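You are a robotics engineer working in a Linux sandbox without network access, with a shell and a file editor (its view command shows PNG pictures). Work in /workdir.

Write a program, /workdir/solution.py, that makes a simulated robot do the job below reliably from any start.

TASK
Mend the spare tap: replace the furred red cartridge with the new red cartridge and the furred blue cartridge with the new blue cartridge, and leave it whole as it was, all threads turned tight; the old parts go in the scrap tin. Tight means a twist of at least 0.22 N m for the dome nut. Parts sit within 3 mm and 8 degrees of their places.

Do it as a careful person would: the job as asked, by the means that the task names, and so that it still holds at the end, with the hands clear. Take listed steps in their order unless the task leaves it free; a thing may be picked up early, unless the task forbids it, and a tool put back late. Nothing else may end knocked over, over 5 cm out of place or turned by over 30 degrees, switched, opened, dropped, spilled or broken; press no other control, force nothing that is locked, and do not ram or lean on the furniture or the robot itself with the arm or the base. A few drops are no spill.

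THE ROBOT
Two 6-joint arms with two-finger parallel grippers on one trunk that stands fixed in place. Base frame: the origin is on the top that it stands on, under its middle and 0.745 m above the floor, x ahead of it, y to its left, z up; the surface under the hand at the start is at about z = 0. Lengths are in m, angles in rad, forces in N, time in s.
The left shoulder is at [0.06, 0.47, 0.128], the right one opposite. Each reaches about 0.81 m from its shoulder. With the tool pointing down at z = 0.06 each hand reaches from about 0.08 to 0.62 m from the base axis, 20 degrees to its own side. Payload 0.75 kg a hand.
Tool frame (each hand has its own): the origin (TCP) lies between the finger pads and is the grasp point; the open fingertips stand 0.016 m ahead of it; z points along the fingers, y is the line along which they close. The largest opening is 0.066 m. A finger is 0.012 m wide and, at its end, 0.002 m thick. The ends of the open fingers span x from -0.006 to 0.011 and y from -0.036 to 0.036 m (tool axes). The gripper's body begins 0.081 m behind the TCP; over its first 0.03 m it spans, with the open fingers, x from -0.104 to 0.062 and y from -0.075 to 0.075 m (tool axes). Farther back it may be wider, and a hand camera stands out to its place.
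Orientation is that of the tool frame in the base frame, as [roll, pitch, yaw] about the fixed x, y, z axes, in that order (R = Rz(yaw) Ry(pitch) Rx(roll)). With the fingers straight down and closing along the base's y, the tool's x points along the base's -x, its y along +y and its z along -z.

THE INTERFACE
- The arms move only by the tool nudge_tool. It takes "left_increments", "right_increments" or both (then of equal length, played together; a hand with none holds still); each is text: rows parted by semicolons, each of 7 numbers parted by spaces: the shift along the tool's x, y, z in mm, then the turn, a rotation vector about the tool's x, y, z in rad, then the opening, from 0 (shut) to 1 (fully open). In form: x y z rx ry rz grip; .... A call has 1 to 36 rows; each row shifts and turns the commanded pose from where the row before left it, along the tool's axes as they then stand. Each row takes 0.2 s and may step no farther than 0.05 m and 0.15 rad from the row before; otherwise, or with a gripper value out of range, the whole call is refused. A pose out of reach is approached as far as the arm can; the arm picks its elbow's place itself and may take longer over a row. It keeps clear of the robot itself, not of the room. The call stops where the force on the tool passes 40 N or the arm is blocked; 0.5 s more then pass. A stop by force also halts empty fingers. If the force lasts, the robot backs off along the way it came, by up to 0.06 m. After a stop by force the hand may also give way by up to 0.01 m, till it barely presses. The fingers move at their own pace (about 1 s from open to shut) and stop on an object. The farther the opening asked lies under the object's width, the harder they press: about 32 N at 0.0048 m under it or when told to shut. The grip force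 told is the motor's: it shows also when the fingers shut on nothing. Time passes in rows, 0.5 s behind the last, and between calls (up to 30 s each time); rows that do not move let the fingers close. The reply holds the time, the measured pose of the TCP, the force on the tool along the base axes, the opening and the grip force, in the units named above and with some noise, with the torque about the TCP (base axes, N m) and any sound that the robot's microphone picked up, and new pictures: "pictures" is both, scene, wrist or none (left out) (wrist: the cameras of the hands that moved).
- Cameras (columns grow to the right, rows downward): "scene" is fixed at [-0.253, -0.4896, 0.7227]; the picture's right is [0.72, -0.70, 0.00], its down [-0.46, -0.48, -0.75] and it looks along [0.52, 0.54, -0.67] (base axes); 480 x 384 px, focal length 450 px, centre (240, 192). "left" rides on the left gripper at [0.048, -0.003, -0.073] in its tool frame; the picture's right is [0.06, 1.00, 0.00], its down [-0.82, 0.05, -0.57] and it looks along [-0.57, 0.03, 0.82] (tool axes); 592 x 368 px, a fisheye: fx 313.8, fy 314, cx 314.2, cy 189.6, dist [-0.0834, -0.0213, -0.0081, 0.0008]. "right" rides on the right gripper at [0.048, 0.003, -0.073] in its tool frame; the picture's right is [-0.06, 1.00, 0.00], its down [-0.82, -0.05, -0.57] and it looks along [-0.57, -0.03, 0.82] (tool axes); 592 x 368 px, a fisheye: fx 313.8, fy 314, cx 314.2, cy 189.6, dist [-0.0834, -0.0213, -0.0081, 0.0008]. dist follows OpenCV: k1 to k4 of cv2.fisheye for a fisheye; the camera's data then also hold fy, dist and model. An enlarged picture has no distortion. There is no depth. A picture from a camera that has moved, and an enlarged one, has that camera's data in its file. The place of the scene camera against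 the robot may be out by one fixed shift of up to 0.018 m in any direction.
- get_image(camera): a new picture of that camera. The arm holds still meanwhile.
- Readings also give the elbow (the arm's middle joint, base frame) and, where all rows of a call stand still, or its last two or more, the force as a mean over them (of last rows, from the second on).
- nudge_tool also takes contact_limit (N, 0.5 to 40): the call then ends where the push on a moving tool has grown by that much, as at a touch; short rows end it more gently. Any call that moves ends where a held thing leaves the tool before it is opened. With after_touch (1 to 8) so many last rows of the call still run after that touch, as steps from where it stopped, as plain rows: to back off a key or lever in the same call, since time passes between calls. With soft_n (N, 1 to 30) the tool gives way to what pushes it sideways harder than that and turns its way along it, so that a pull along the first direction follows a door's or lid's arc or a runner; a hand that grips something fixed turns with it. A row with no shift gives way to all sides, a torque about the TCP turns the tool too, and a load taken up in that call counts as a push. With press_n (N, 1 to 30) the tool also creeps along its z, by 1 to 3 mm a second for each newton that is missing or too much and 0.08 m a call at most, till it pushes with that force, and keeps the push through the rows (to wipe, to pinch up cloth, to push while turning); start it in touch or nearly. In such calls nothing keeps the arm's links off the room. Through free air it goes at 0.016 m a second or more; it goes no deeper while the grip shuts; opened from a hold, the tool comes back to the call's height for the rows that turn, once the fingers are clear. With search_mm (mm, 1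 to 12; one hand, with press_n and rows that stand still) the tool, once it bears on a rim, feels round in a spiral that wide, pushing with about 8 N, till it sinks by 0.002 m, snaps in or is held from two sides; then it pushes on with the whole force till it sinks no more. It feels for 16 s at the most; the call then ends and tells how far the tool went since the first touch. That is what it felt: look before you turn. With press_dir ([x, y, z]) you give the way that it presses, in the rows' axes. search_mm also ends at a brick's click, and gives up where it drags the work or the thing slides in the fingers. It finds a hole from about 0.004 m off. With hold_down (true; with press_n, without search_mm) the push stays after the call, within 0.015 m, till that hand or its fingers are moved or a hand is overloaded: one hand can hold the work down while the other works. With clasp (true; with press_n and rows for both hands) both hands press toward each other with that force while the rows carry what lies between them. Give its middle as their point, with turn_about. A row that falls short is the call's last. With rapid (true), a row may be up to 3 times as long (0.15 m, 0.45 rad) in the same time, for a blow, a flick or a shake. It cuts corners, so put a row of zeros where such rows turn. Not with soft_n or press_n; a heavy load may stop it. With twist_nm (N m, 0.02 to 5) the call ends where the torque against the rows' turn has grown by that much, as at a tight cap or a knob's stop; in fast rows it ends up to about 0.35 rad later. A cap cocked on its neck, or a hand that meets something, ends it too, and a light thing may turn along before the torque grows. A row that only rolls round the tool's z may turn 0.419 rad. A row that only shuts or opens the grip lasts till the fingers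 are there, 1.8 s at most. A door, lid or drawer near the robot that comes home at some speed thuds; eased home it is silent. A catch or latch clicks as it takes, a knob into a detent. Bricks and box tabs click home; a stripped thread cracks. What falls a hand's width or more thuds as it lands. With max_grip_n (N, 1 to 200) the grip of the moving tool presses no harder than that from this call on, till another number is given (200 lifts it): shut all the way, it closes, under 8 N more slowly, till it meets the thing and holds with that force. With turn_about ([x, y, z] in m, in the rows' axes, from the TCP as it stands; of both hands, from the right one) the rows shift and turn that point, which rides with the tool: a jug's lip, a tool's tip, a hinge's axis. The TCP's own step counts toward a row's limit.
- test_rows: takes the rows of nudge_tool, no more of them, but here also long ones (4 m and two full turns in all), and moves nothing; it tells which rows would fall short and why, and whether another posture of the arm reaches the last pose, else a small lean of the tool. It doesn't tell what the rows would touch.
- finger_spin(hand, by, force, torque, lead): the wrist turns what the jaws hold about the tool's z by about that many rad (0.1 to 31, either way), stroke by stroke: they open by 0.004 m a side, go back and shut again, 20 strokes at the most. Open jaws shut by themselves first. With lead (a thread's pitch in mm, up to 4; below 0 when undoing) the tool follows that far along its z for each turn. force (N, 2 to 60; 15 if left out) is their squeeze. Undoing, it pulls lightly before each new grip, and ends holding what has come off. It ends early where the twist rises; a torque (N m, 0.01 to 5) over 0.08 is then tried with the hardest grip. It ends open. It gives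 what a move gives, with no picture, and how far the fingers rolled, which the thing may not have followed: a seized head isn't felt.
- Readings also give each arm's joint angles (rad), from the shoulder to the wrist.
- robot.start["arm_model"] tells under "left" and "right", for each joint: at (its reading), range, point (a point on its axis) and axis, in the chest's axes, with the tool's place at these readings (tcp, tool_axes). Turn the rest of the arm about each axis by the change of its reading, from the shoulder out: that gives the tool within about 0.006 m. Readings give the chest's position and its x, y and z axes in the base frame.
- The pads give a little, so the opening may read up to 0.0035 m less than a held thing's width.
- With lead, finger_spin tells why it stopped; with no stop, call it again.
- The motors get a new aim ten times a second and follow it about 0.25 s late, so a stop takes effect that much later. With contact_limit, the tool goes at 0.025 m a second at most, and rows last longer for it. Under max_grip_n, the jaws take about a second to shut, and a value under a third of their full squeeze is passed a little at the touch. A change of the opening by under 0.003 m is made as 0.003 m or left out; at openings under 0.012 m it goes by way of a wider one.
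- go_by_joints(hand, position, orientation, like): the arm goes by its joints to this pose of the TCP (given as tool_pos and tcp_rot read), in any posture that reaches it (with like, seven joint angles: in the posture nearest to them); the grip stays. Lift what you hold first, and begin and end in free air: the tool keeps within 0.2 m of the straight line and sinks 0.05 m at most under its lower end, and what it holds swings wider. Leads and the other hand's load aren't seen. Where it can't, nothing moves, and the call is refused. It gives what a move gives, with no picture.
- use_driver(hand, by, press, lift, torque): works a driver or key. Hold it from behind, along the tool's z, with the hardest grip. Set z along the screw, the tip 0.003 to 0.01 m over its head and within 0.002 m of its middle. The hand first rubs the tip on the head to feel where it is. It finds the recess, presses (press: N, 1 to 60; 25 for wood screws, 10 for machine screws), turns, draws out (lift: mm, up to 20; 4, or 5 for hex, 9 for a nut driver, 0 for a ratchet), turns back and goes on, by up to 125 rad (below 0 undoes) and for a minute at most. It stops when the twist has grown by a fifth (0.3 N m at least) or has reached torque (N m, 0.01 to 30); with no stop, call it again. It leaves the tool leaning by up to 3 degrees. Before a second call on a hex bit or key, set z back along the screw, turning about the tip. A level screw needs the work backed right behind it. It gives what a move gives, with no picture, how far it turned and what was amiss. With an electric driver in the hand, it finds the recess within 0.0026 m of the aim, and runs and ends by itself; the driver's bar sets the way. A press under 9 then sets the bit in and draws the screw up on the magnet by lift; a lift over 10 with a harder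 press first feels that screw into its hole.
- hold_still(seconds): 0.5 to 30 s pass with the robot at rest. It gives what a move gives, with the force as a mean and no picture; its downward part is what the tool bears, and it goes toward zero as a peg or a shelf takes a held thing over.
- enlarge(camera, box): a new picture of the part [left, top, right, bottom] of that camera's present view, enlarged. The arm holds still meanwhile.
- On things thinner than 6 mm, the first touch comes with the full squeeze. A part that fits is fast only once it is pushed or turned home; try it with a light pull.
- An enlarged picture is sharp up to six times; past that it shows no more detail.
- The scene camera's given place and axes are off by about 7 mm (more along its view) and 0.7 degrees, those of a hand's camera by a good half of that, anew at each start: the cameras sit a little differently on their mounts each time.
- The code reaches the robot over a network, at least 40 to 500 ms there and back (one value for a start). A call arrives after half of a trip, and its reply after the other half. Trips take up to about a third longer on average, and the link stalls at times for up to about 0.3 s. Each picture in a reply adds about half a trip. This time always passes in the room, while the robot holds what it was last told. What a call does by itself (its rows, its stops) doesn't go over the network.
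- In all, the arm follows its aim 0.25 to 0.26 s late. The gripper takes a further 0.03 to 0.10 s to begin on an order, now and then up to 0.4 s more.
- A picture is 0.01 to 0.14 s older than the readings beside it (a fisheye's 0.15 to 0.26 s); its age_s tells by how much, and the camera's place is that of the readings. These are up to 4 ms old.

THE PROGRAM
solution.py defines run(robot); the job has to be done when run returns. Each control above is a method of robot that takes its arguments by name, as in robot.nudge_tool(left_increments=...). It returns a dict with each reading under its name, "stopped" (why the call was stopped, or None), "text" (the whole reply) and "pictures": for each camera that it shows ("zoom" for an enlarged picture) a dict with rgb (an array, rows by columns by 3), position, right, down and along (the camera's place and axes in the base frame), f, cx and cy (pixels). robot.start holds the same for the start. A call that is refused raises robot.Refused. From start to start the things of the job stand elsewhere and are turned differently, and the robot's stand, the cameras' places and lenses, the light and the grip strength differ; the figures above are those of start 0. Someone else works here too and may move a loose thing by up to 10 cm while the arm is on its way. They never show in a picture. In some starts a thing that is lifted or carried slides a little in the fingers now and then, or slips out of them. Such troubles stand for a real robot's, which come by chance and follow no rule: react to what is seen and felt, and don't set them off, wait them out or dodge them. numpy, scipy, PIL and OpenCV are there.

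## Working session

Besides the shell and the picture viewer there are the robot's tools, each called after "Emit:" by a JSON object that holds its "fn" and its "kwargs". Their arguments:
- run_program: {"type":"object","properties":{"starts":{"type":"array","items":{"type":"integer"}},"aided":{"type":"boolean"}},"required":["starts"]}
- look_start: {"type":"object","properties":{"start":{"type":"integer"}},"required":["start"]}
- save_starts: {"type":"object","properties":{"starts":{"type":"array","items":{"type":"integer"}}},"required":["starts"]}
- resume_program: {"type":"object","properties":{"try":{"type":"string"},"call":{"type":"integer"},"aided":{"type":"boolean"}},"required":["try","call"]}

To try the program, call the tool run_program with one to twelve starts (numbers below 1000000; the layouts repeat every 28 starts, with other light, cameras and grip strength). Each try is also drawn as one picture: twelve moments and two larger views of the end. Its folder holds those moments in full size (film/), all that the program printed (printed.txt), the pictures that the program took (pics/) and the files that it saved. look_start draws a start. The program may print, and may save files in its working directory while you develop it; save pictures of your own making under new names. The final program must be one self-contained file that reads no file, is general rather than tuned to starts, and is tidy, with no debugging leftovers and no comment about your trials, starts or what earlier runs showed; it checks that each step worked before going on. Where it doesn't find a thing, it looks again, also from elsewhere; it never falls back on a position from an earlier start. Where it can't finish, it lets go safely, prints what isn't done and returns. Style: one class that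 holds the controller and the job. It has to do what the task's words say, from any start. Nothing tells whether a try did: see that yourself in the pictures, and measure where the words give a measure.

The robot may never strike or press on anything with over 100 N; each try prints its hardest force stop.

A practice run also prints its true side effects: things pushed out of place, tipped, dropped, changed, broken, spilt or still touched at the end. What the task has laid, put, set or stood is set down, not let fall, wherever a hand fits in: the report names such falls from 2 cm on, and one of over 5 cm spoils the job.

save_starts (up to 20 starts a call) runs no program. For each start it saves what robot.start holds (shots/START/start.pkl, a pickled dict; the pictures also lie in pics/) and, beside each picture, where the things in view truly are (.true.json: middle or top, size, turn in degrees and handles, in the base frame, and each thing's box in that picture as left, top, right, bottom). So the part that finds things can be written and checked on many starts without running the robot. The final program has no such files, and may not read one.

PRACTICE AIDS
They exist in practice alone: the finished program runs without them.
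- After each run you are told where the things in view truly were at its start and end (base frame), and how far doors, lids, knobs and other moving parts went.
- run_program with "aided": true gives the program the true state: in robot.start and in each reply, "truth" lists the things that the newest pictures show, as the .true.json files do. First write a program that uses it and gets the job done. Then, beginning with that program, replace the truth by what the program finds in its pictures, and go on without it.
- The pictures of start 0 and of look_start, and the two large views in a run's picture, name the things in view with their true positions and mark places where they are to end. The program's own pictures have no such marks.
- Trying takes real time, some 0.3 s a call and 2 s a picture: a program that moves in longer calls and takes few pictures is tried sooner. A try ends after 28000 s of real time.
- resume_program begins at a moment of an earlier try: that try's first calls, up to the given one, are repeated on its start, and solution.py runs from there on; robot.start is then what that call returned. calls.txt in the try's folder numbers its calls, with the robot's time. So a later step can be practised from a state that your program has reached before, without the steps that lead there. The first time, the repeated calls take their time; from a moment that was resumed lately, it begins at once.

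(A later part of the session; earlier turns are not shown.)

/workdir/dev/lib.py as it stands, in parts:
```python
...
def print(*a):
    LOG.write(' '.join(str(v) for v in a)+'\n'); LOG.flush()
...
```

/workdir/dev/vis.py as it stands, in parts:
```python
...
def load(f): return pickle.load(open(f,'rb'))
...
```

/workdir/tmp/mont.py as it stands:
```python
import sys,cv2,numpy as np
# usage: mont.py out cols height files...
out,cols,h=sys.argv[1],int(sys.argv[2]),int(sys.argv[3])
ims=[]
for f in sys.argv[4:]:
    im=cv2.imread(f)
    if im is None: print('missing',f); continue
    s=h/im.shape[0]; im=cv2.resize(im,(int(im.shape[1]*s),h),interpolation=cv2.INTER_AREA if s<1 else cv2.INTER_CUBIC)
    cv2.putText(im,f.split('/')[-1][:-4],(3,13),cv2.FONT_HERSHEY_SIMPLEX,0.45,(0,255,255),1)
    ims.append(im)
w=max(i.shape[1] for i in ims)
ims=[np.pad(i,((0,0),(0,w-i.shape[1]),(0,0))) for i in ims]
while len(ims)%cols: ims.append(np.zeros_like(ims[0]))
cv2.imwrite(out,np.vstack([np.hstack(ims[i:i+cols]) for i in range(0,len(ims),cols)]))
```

Emit:
{"fn": "run_program", "kwargs": {"starts": [0,4,6,19], "aided": true}}

```text
start 0: the program ran to its end; ended at 155 s after 90 calls; force stops 0; side effects: none; picture: runs/019_start0/film.png
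truly, at the start (base frame, m): new red cartridge middle [0.13, -0.271, 0.04], turned -118.0 degrees; new blue cartridge middle [0.403, -0.045, 0.025], turned -142.0 degrees; dome nut middle [0.26, 0.04, 0.086], turned -90.0 degrees; hot tap head middle [0.26, 0.04, 0.123], turned -90.0 degrees; dome nut middle [0.26, -0.14, 0.086], turned -90.0 degrees; cold tap head middle [0.26, -0.14, 0.123], turned -90.0 degrees; scrap top [0.26, 0.178, 0.013], turned -90.0 degrees; spare tap middle [0.219, -0.05, 0.079], turned -90.0 degrees; scrap tin middle [0.26, 0.178, 0.021], turned -90.0 degrees; spare tap leaflet middle [0.512, 0.008, 0.133], turned -90.0 degrees; green work board middle [0.23, -0.05, 0.005], turned -90.0 degrees
truly, at the end (base frame, m): new red cartridge middle [0.13, -0.271, 0.04], turned -118.0 degrees; new blue cartridge middle [0.403, -0.045, 0.025], turned -142.0 degrees; dome nut middle [0.26, 0.04, 0.086], turned -90.0 degrees; hot tap head middle [0.26, 0.04, 0.123], turned -90.0 degrees; dome nut middle [0.26, -0.14, 0.086], turned -90.0 degrees; cold tap head middle [0.26, -0.14, 0.123], turned -90.0 degrees; scrap top [0.26, 0.178, 0.013], turned -90.0 degrees; spare tap leaflet middle [0.512, 0.008, 0.133], turned -90.0 degrees; spare tap middle [0.219, -0.05, 0.079], turned -90.0 degrees; green work board middle [0.23, -0.05, 0.005], turned -90.0 degrees; scrap tin middle [0.26, 0.178, 0.021], turned -90.0 degrees

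start 4: the program ran to its end; ended at 159 s after 88 calls; force stops 0; side effects: none; picture: runs/019_start4/film.png
truly, at the start (base frame, m): new red cartridge middle [0.299, -0.24, 0.04], turned 39.0 degrees; new blue cartridge middle [0.5, -0.036, 0.016], turned 76.0 degrees; dome nut middle [0.36, 0.09, 0.086], turned -90.0 degrees; hot tap head middle [0.36, 0.09, 0.123], turned -90.0 degrees; dome nut middle [0.36, -0.09, 0.086], turned -90.0 degrees; cold tap head middle [0.36, -0.09, 0.123], turned -90.0 degrees; scrap top [0.36, 0.228, 0.013], turned -90.0 degrees; spare tap middle [0.319, 0.0, 0.079], turned -90.0 degrees; green work board middle [0.33, 0.0, 0.005], turned -90.0 degrees; scrap tin middle [0.36, 0.228, 0.021], turned -90.0 degrees; spare tap leaflet middle [0.62, -0.01, 0.133], turned -89.0 degrees
truly, at the end (base frame, m): new red cartridge middle [0.299, -0.24, 0.04], turned 39.0 degrees; new blue cartridge middle [0.5, -0.036, 0.016], turned 76.0 degrees; dome nut middle [0.36, 0.09, 0.086], turned -90.0 degrees; hot tap head middle [0.36, 0.09, 0.123], turned -90.0 degrees; dome nut middle [0.36, -0.09, 0.086], turned -90.0 degrees; cold tap head middle [0.36, -0.09, 0.123], turned -90.0 degrees; scrap top [0.36, 0.228, 0.013], turned -90.0 degrees; spare tap leaflet middle [0.62, -0.01, 0.133], turned -89.0 degrees; spare tap middle [0.319, 0.0, 0.079], turned -90.0 degrees; green work board middle [0.33, 0.0, 0.005], turned -90.0 degrees; scrap tin middle [0.36, 0.228, 0.021], turned -90.0 degrees

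start 6: the program ran to its end; ended at 174 s after 91 calls; force stops 0; side effects: none; picture: runs/019_start6/film.png
truly, at the start (base frame, m): new red cartridge middle [0.214, -0.247, 0.04], turned -90.0 degrees; new blue cartridge middle [0.452, 0.043, 0.04], turned 49.0 degrees; dome nut middle [0.36, 0.04, 0.086], turned -90.0 degrees; hot tap head middle [0.36, 0.04, 0.123], turned -90.0 degrees; dome nut middle [0.36, -0.14, 0.086], turned -90.0 degrees; cold tap head middle [0.36, -0.14, 0.123], turned -90.0 degrees; scrap top [0.36, 0.178, 0.013], turned -90.0 degrees; spare tap middle [0.319, -0.05, 0.079], turned -90.0 degrees; scrap tin middle [0.36, 0.178, 0.021], turned -90.0 degrees; green work board middle [0.33, -0.05, 0.005], turned -90.0 degrees; spare tap leaflet middle [0.626, -0.131, 0.133], turned -88.0 degrees
truly, at the end (base frame, m): new red cartridge middle [0.214, -0.247, 0.04], turned -90.0 degrees; new blue cartridge middle [0.452, 0.043, 0.04], turned 49.0 degrees; dome nut middle [0.36, 0.04, 0.086], turned -90.0 degrees; hot tap head middle [0.36, 0.04, 0.123], turned -90.0 degrees; dome nut middle [0.36, -0.14, 0.086], turned -90.0 degrees; cold tap head middle [0.36, -0.14, 0.123], turned -90.0 degrees; scrap top [0.36, 0.178, 0.013], turned -90.0 degrees; spare tap middle [0.318, -0.05, 0.079], turned -90.0 degrees; scrap tin middle [0.36, 0.178, 0.021], turned -90.0 degrees; green work board middle [0.33, -0.05, 0.005], turned -90.0 degrees; spare tap leaflet middle [0.626, -0.131, 0.133], turned -88.0 degrees

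start 19: the program ran to its end; ended at 184 s after 89 calls; force stops 0; side effects: none; picture: runs/019_start19/film.png
truly, at the start (base frame, m): new red cartridge middle [0.285, -0.229, 0.04], turned -49.0 degrees; new blue cartridge middle [0.51, -0.134, 0.014], turned -87.0 degrees; dome nut middle [0.36, 0.04, 0.086], turned -90.0 degrees; hot tap head middle [0.36, 0.04, 0.123], turned -90.0 degrees; dome nut middle [0.36, -0.14, 0.086], turned -90.0 degrees; cold tap head middle [0.36, -0.14, 0.123], turned -90.0 degrees; scrap top [0.36, 0.178, 0.013], turned -90.0 degrees; spare tap middle [0.319, -0.05, 0.079], turned -90.0 degrees; scrap tin middle [0.36, 0.178, 0.021], turned -90.0 degrees; green work board middle [0.33, -0.05, 0.005], turned -90.0 degrees; spare tap leaflet middle [0.634, -0.003, 0.133], turned -89.0 degrees
truly, at the end (base frame, m): new red cartridge middle [0.285, -0.229, 0.04], turned -49.0 degrees; new blue cartridge middle [0.51, -0.134, 0.014], turned -87.0 degrees; dome nut middle [0.36, 0.04, 0.086], turned -90.0 degrees; hot tap head middle [0.36, 0.04, 0.123], turned -90.0 degrees; dome nut middle [0.36, -0.14, 0.086], turned -90.0 degrees; cold tap head middle [0.36, -0.14, 0.123], turned -90.0 degrees; scrap top [0.36, 0.178, 0.013], turned -90.0 degrees; spare tap middle [0.318, -0.05, 0.079], turned -90.0 degrees; spare tap leaflet middle [0.634, -0.003, 0.133], turned -89.0 degrees; green work board middle [0.33, -0.05, 0.005], turned -90.0 degrees; scrap tin middle [0.36, 0.178, 0.021], turned -90.0 degrees
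```

```bash
cd /workdir && for s in 0 4 6 19; do echo == $s; cat runs/019_start$s/log.txt; done; ls runs/019_start0; python3 tmp/mont.py tmp/m.png 6 300 $(for s in 0 4 6 19; do for n in red0 red1 red2 blue0 blue1 blue2; do echo runs/019_start$s/$n.png; done; done)
```

```text
== 0
left 49.5 [('f', 60, 100), ('f', 60, 100), ('t', 236, 98), ('c', 22, 91), ('t', 169, 89), ('c', 24, 100), ('t', 100, 92), ('c', 18, 75), ('t', 87, 93), ('c', 23, 100), ('t', 222, 97), ('c', 24, 100), ('t', 148, 94), ('c', 23, 100), ('t', 196, 96), ('c', 17, 100)]
[ 0.12 -0.37  0.24 -1.06 -1.32 -1.9 ] [-0.26  1.61  0.87] [-0.16 -0.46 -0.28] [6.58 2.94 0.23] play [0.18 1.2  0.24 0.19 0.21 0.13]
right 101.0 [('f', 60, 100), ('f', 59, 96), ('t', 232, 96), ('c', 23, 100), ('t', 162, 98), ('c', 24, 100), ('t', 97, 94), ('c', 24, 100), ('t', 112, 95), ('c', 22, 91), ('t', 192, 96), ('c', 21, 87), ('t', 160, 94), ('c', 24, 100), ('t', 216, 98), ('c', 14, 100)]
[ 0.11  0.08  0.02  1.71 -0.28  0.61] [-1.88  0.87  1.06] [-0.13 -0.84  0.01] [-2.84  2.79 -0.02] play [0.16 1.12 0.31 0.25 0.26 0.12]
red [-130. -221.   40.] -118.0 0
(-45, 20)    t=109 p=[-148.8 -199.9  114.4] e=[  0.5 -20.4 -45.6] F=[0.7 0.2 4.5] Mz=-0.12 gap=65.9 gf=0.1 
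(135, 20)    t=120 p=[-111.3 -239.4  117.5] e=[ -0.3 -20.2 135.3] F=[ 6.1  6.  -0.2] Mz=-0.06 gap=65.9 gf=0.1 
(-45, 20)    t=131 p=[-149.3 -202.8  111.5] e=[ -0.8 -20.8 -44.7] F=[ 0.3 -1.   5.1] Mz=-0.15 gap=65.9 gf=0.0 
blue [143.   5.  25.] -142.0 64
(30, 20)     t=138 p=[117.4  -9.1  95.2] e=[  0.3 -19.   29.8] F=[1.7 0.6 4. ] Mz=-0.06 gap=65.9 gf=0.1 
(-165, 0)    t=145 p=[143.6   5.4 112.2] e=[  -0.6    0.2 -165. ] F=[ 9.5 11.6  3.8] Mz=-0.09 gap=65.9 gf=0.1 
(-30, 10)    t=154 p=[131.9  12.5  98. ] e=[ -0.6 -10.2 -29.9] F=[ -8.9 -13.1  -1. ] Mz=0.02 gap=65.9 gf=0.1 
== 4
left 58.1 [('f', 58, 98), ('f', 60, 100), ('t', 244, 97), ('c', 24, 100), ('t', 166, 90), ('c', 24, 100), ('t', 87, 97), ('c', 21, 91), ('t', 85, 94), ('c', 19, 100), ('t', 214, 95), ('c', 24, 100), ('t', 142, 92), ('c', 20, 83), ('t', 224, 99), ('c', 0, 0)]
[ 0.22  0.32 -0.3  -3.73 -0.81 -0.46] [-1.06  2.18  6.08] [-0.03 -0.1   0.42] [13.03  9.37  1.58] play [0.2  1.3  0.32 0.18 0.17 0.19]
right 117.3 [('f', 60, 98), ('f', 60, 100), ('t', 187, 95), ('c', 24, 100), ('t', 153, 97), ('c', 24, 100), ('t', 84, 91), ('c', 24, 100), ('t', 104, 95), ('c', 24, 100), ('t', 165, 98), ('c', 24, 100), ('t', 121, 93), ('c', 20, 83), ('t', 184, 98), ('c', 18, 75)]
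[-0.02 -0.77  0.95 -0.4  -0.71 -2.61] [ 1.56 -0.47 -6.68] [-0.16 -0.51 -0.3 ] [-0.28 -3.28  1.18] play [0.15 1.16 0.37 0.22 0.2  0.24]
red [ -61. -240.   40.] 39.0 0
(75, 20)     t=121 p=[ -67.8 -269.   113.9] e=[  0.3 -19.8  75.2] F=[-0.8  0.   4.6] Mz=0.07 gap=65.9 gf=0.0 
(-105, 20)   t=131 p=[ -52.6 -212.8  115. ] e=[   0.6  -20.2 -105.4] F=[-6.9 -8.2 -2.5] Mz=0.01 gap=65.9 gf=0.0 
(75, 20)     t=141 p=[ -69.6 -266.2  119.5] e=[ -0.1 -20.9  75.3] F=[8.8 5.6 1. ] Mz=0.13 gap=65.9 gf=0.0 
blue [140. -36.  16.] 76.0 81
(45, 20)     t=146 p=[120.9 -55.9  79.8] e=[  0.1 -18.6  45. ] F=[2.2 1.1 5. ] Mz=0.03 gap=65.9 gf=0.2 
(0, 20)      t=152 p=[113.8 -37.8  93.5] e=[ -0.1 -20.5  -0. ] F=[2.2 2.  4.5] Mz=-0.11 gap=65.9 gf=0.0 
(75, 20)     t=158 p=[132.4 -61.   92.1] e=[  0.3 -20.   74.9] F=[2.2 1.8 3.7] Mz=0.06 gap=65.9 gf=0.0 
== 6
left 57.1 [('f', 60, 100), ('f', 60, 100), ('t', 237, 97), ('c', 22, 91), ('t', 188, 95), ('c', 24, 100), ('t', 125, 93), ('c', 23, 95), ('t', 86, 92), ('c', 20, 100), ('t', 214, 95), ('c', 24, 100), ('t', 159, 93), ('c', 24, 100), ('t', 205, 95), ('c', 17, 100)]
[ 0.1  -0.37  0.63 -1.37 -0.85 -0.44] [ 5.23 -2.9  -3.92] [-0.35  0.18  0.31] [ 4.63  3.45 -0.14] play [0.26 1.33 0.45 0.33 0.34 0.21]
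right 113.9 [('f', 60, 100), ('f', 59, 96), ('t', 206, 94), ('c', 20, 83), ('t', 152, 96), ('c', 24, 100), ('t', 99, 95), ('c', 20, 83), ('t', 105, 88), ('c', 14, 58), ('t', 152, 89), ('c', 22, 91), ('t', 122, 86), ('c', 24, 100), ('t', 202, 95), ('c', 6, 100)]
[-0.25 -0.45  0.45  3.35 -0.97  1.57] [-4.93  1.25  7.55] [-0.34 -0.74  0.01] [-4.36  5.63 -0.41] play [0.13 1.17 0.31 0.31 0.29 0.12]
red [-146. -197.   40.] -90.0 0
(-15, 20)    t=122 p=[-172.7 -190.1  115.4] e=[ -0.4 -20.4 -14.8] F=[0.6 0.7 5.1] Mz=-0.12 gap=66.0 gf=0.1 
(165, 20)    t=134 p=[-121.7 -203.7  114.2] e=[ -0.1 -21.5 164.9] F=[-3.9 -4.7 -0.2] Mz=0.03 gap=66.0 gf=0.0 
(-15, 20)    t=145 p=[-170.7 -189.6  119.4] e=[  1.1 -21.1 -15.3] F=[ 3.3  8.5 -0.2] Mz=-0.03 gap=66.0 gf=0.2 
blue [92. 93. 40.] 49.0 0
(-105, 20)   t=157 p=[ 99.6 119.5 102.8] e=[  -1.   -19.6 -104.6] F=[ 5.1 -3.1  5.5] Mz=-0.11 gap=66.0 gf=0.0 
(15, 10)     t=165 p=[ 78.7  89.7 118.3] e=[ 0.5 -9.7 15.1] F=[-18.5  21.3  -7.4] Mz=-0.06 gap=66.0 gf=0.0 
(-120, 20)   t=172 p=[108.  117.5 117. ] e=[   0.2  -19.9 -119.9] F=[ 24.4 -18.3   2.7] Mz=-0.08 gap=66.0 gf=0.0 
== 19
left 63.0 [('f', 60, 100), ('f', 58, 100), ('t', 244, 97), ('c', 24, 100), ('t', 171, 96), ('c', 24, 100), ('t', 77, 96), ('c', 20, 90), ('t', 93, 93), ('c', 22, 100), ('t', 201, 97), ('c', 23, 95), ('t', 141, 94), ('c', 24, 100), ('t', 213, 94), ('c', 9, 100)]
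[-0.11 -0.44  0.74 -0.24  2.    0.23] [-6.19  3.21  6.33] [ 0.13 -0.39  0.09] [-5.72  3.01  1.54] play [0.37 1.71 0.45 0.45 0.45 0.16]
right 127.5 [('f', 60, 100), ('f', 58, 96), ('t', 232, 97), ('c', 24, 100), ('t', 172, 98), ('c', 24, 100), ('t', 127, 95), ('c', 24, 100), ('t', 109, 98), ('c', 24, 100), ('t', 209, 99), ('c', 24, 100), ('t', 153, 92), ('c', 24, 100), ('t', 213, 100), ('c', 11, 100)]
[-0.14 -0.13  0.16  1.12  1.4  -1.16] [ 4.37  0.89 -2.7 ] [-0.06 -0.24 -0.42] [-6.83  0.7   0.69] play [0.24 1.14 0.46 0.27 0.3  0.18]
red [ -75. -179.   40.] -49.0 0
(60, 20)     t=133 p=[ -89.8 -202.9  113.6] e=[ -0.1 -19.6  60. ] F=[0.4 0.8 5.1] Mz=0.04 gap=65.5 gf=0.1 
(-105, 20)   t=142 p=[ -67.  -152.5  115.5] e=[   0.4  -20.2 -105.2] F=[1.5 0.9 5.4] Mz=0.0 gap=65.5 gf=0.1 
(135, 20)    t=156 p=[ -54.4 -198.6  116.7] e=[ -0.2 -20.3 134.9] F=[1.1 1.1 5.3] Mz=0.09 gap=65.5 gf=0.0 
blue [150. -84.  14.] -87.0 90
(30, 20)     t=163 p=[125.1 -96.8  87.4] e=[ -0.3 -19.5  30.4] F=[2.5 0.6 4.8] Mz=-0.04 gap=65.5 gf=0.2 
(-180, 0)    t=172 p=[151.  -84.3  97.7] e=[ -0.5  -0.1 179.9] F=[16.9 12.4  2.9] Mz=-0.05 gap=65.5 gf=0.1 
(-30, 20)    t=182 p=[125.7 -70.6  87.4] e=[ -0.5 -20.1 -29.7] F=[1.6 2.3 4.5] Mz=-0.1 gap=65.5 gf=0.1 
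blue0.pkl
blue0.png
blue1.pkl
blue1.png
blue2.pkl
blue2.png
calls.txt
film
film.png
left0.pkl
left0.png
left1.pkl
left1.png
left2.pkl
left2.png
left3.pkl
left3.png
left4.pkl
left4.png
left5.pkl
left5.png
left6.pkl
left6.png
log.txt
pics
printed.txt
red0.pkl
red0.png
red1.pkl
red1.png
red2.pkl
red2.png
right0.pkl
right0.png
right1.pkl
right1.png
right2.pkl
right2.png
right3.pkl
right3.png
right4.pkl
right4.png
right5.pkl
right5.png
right6.pkl
right6.png
solution.py
state.pkl
truth.pkl
```

View /workdir/tmp/m.png

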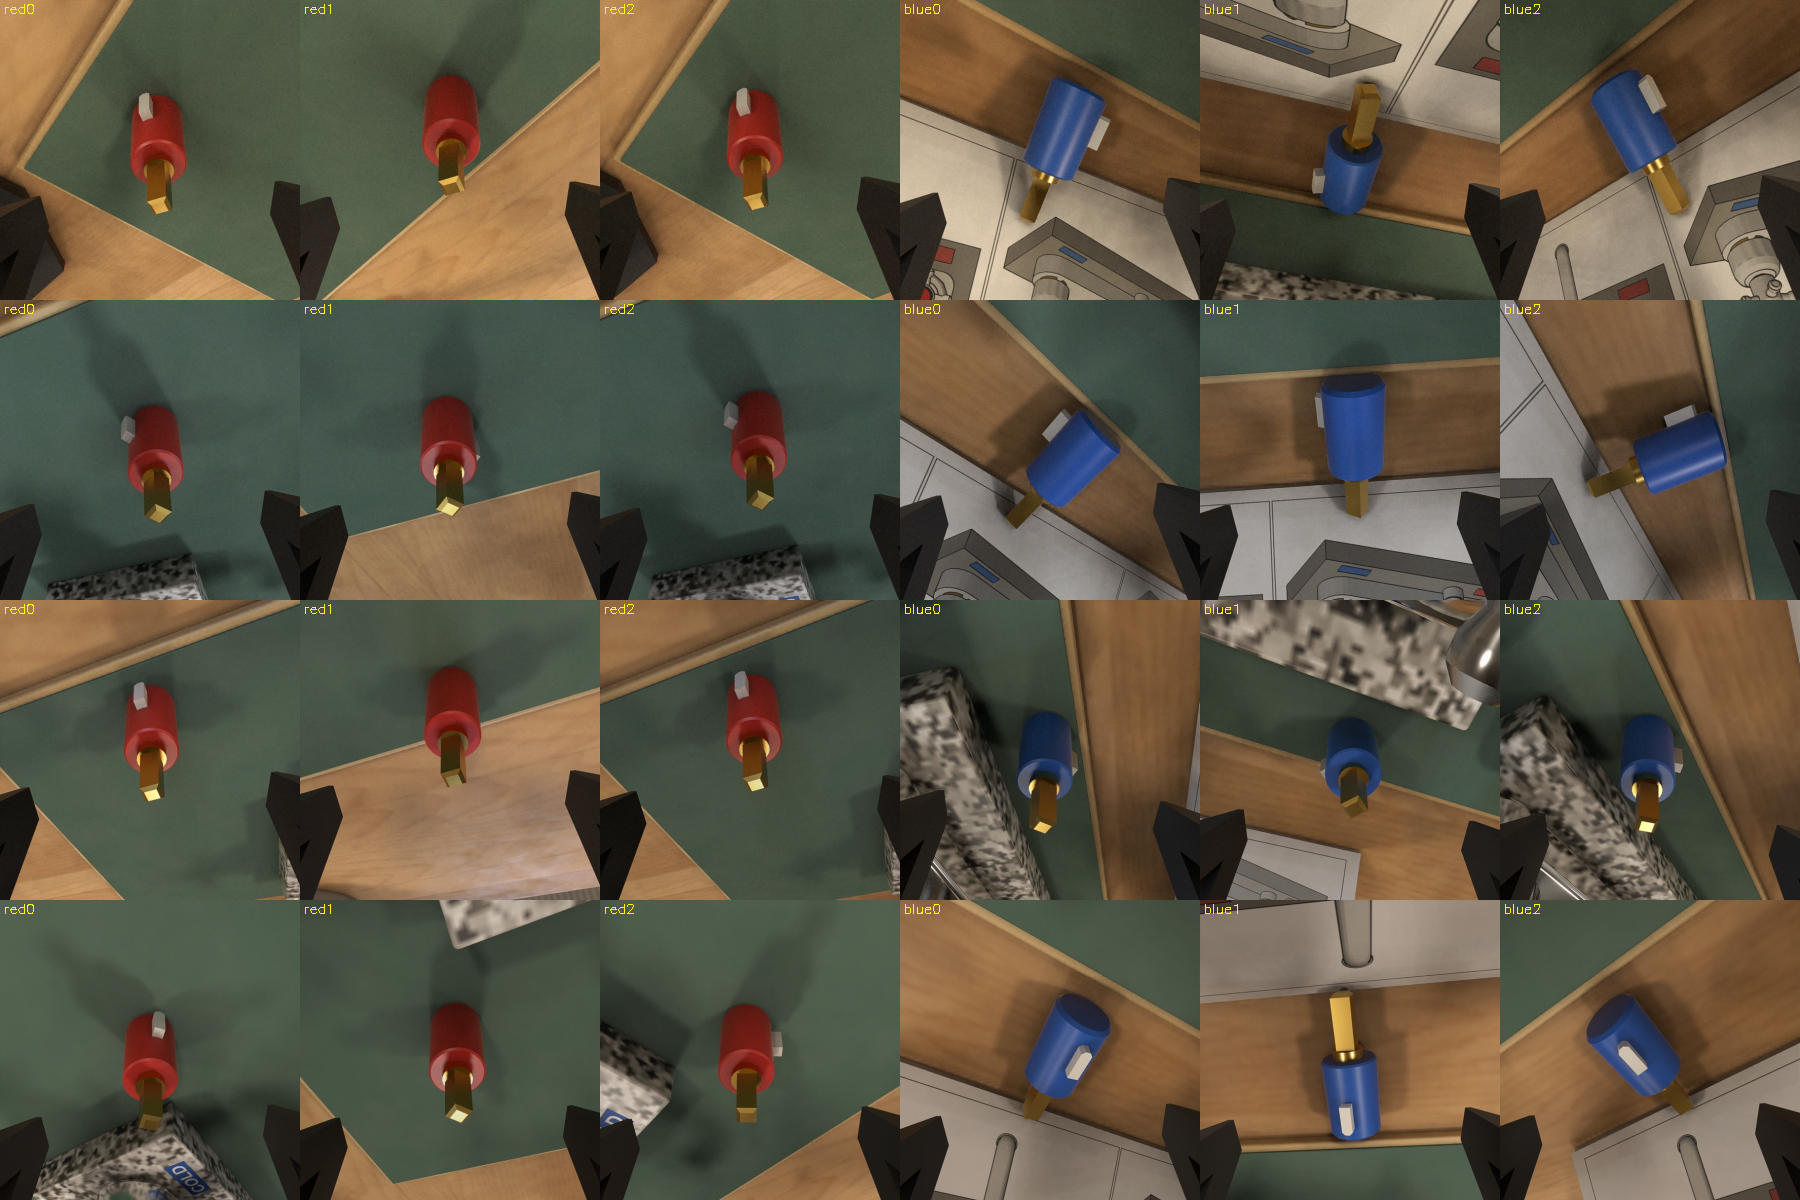

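```bash
cd /workdir && python3 - <<'E'
import cv2,numpy as np
fs=['019_start4/blue1','019_start4/blue2','019_start19/blue1','019_start19/blue2','019_start0/blue1','019_start0/red0']
ims=[]
for f in fs:
    im=cv2.imread(f'runs/{f}.png'); print(im.shape)
    h=im.shape[0]; c=im[int(h*.18):int(h*.84),int(h*.17):int(h*.83)]
    ims.append(cv2.resize(c,(560,560),interpolation=cv2.INTER_CUBIC))
cv2.imwrite('tmp/m.png',np.vstack([np.hstack(ims[:3]),np.hstack(ims[3:])]))
E
python3 tmp/mont.py tmp/m2.png 4 270 runs/019_start0/left[0-6].png runs/019_start0/right[0-6].png; ls runs/010_start8 runs/013_start8 | grep png
```

```text
(592, 592, 3)
(592, 592, 3)
(592, 592, 3)
(592, 592, 3)
(592, 592, 3)
(592, 592, 3)
c0.png
c1.png
c2.png
c3.png
c4.png
film.png
k0.png
k1.png
k2.png
n0.png
p0.png
s0.png
s1.png
s2.png
film.png
g0.png
g1.png
g2.png
g3.png
p0.png
p1.png
s0.png
sp0.png
sp1.png
sp2.png
```

View /workdir/tmp/m.png

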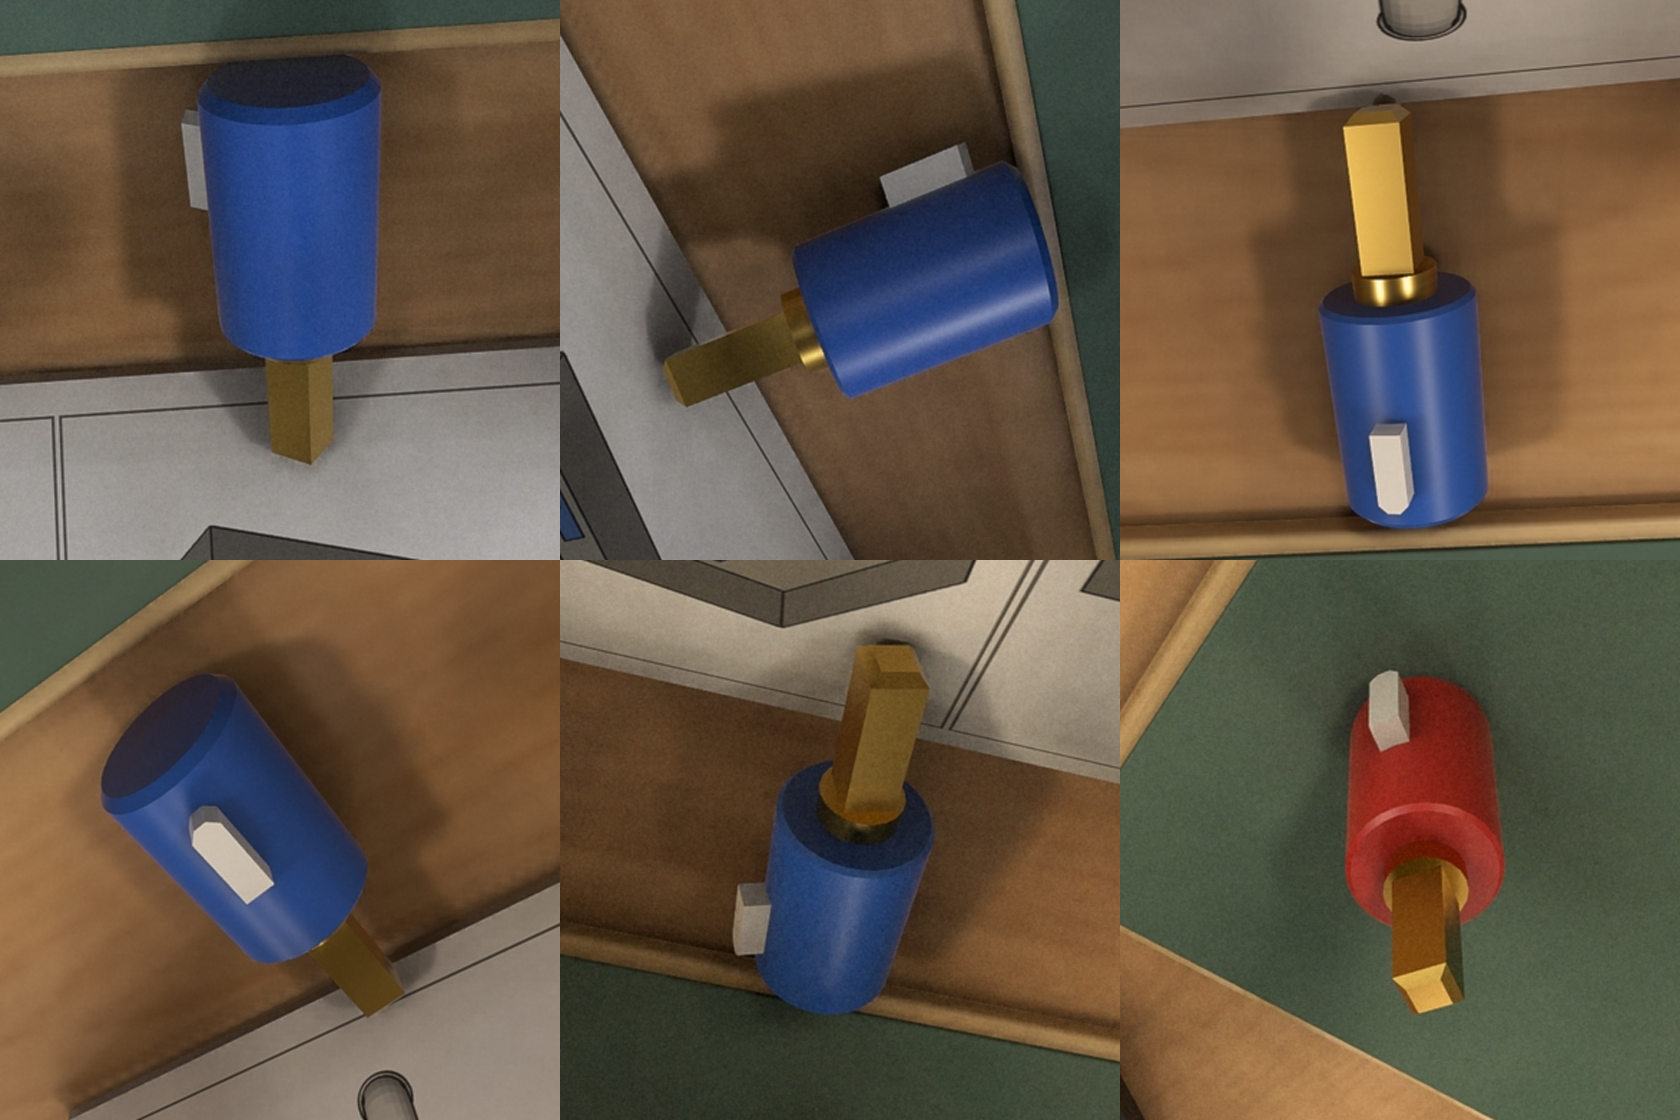

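View /workdir/tmp/m2.png

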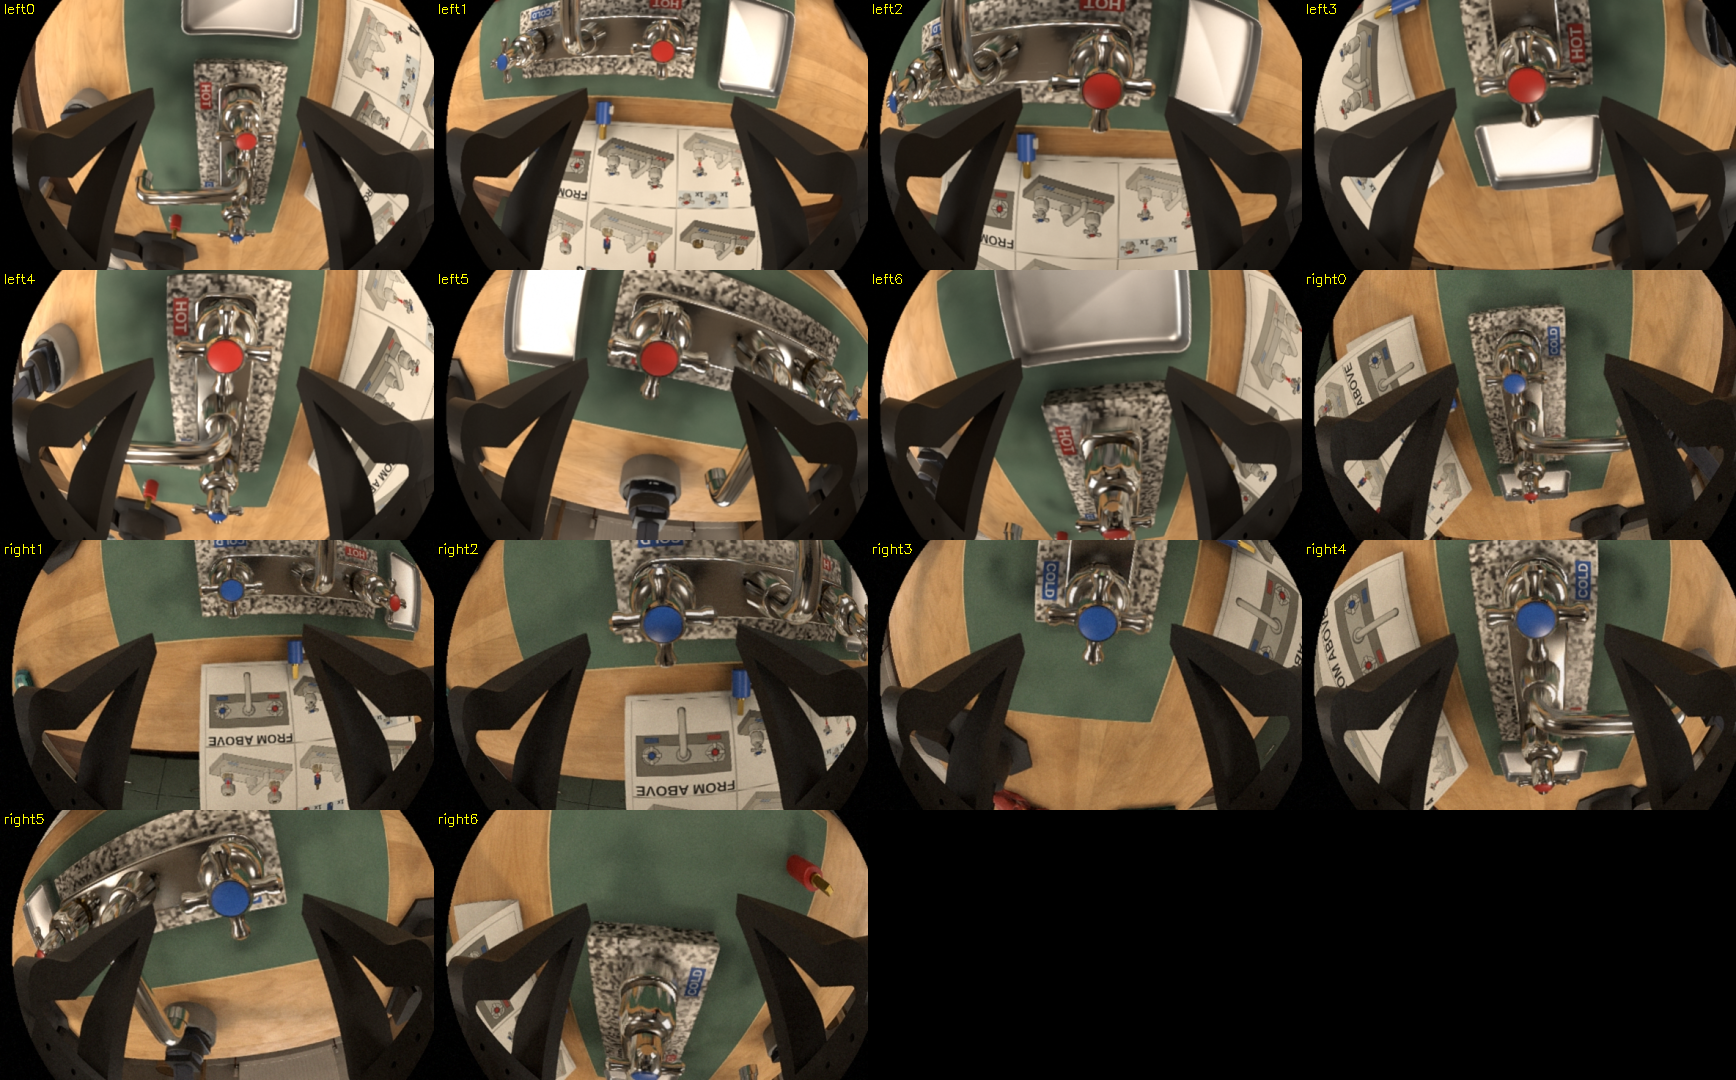

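```bash
cd /workdir && python3 tmp/mont.py tmp/m.png 4 440 runs/010_start8/{c0,c1,c3,c4,k0,k1,n0,p0}.png runs/013_start8/{p0,p1,g0,g1}.png; python3 -c "
import pickle
for n in ('010_start8/c3','010_start8/n0','010_start8/p0','013_start8/p0','013_start8/p1'):
    d=pickle.load(open('runs/'+n+'.pkl','rb')); print(n,list(d),d['tool'],d['gap'])
T,O=pickle.load(open('runs/019_start0/truth.pkl','rb'))
for k,v in T.items(): print(k,v)
"
```

```text
010_start8/c3 ['picture', 'place', 'axes', 'tool', 'tool_axes', 'gap', 'joints', 'arm', 'errors'] [-0.00122326 -0.09031496  0.11809238] 0.0117
010_start8/n0 ['picture', 'place', 'axes', 'tool', 'tool_axes', 'gap', 'joints', 'arm', 'errors'] [-1.07351014e-04 -9.03601106e-02  1.58761465e-01] 0.0461
010_start8/p0 ['picture', 'place', 'axes', 'tool', 'tool_axes', 'gap', 'joints', 'arm', 'errors'] [-0.01986861 -0.252005    0.07038268] 0.066
013_start8/p0 ['picture', 'place', 'axes', 'tool', 'tool_axes', 'gap', 'joints', 'arm', 'errors'] [ 0.05454294 -0.24250466  0.05795389] 0.066
013_start8/p1 ['picture', 'place', 'axes', 'tool', 'tool_axes', 'gap', 'joints', 'arm', 'errors'] [-1.25038225e-04 -9.07275302e-02  1.54581840e-01] 0.0537
new red cartridge {'name': 'new red cartridge', 'centre': [0.13, -0.271, 0.04], 'size': [0.025, 0.029, 0.062], 'yaw': -118.0, 'tilt': 0, 'foot_top_z': [0.009, 0.071]}
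new blue cartridge {'name': 'new blue cartridge', 'centre': [0.403, -0.045, 0.025], 'size': [0.025, 0.029, 0.062], 'yaw': -142.0, 'tilt': 64, 'foot_top_z': [-0.004, 0.054]}
dome nut {'name': 'dome nut', 'centre': [0.26, -0.14, 0.086], 'size': [0.047, 0.047, 0.035], 'yaw': -90.0, 'tilt': 0, 'foot_top_z': [0.069, 0.104]}
hot tap head {'name': 'hot tap head', 'centre': [0.26, 0.04, 0.123], 'size': [0.057, 0.057, 0.032], 'yaw': -90.0, 'tilt': 0, 'foot_top_z': [0.107, 0.139]}
cold tap head {'name': 'cold tap head', 'centre': [0.26, -0.14, 0.123], 'size': [0.057, 0.057, 0.032], 'yaw': -90.0, 'tilt': 0, 'foot_top_z': [0.107, 0.139]}
scrap {'name': 'scrap', 'top': [0.26, 0.178, 0.013], 'size': [0.104, 0.144], 'yaw': -90.0}
spare tap {'name': 'spare tap', 'centre': [0.219, -0.05, 0.079], 'size': [0.27, 0.203, 0.141], 'yaw': -90.0, 'tilt': 0, 'foot_top_z': [0.009, 0.15]}
scrap tin {'name': 'scrap tin', 'centre': [0.26, 0.178, 0.021], 'size': [0.11, 0.15, 0.024], 'yaw': -90.0, 'tilt': 0, 'foot_top_z': [0.009, 0.033]}
spare tap leaflet {'name': 'spare tap leaflet', 'centre': [0.512, 0.008, 0.133], 'size': [0.42, 0.193, 0.265], 'yaw': -90.0, 'tilt': 0, 'foot_top_z': [0.0, 0.265]}
green work board {'name': 'green work board', 'centre': [0.23, -0.05, 0.005], 'size': [0.6, 0.28, 0.009], 'yaw': -90.0, 'tilt': 0, 'foot_top_z': [0.0, 0.009]}
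```

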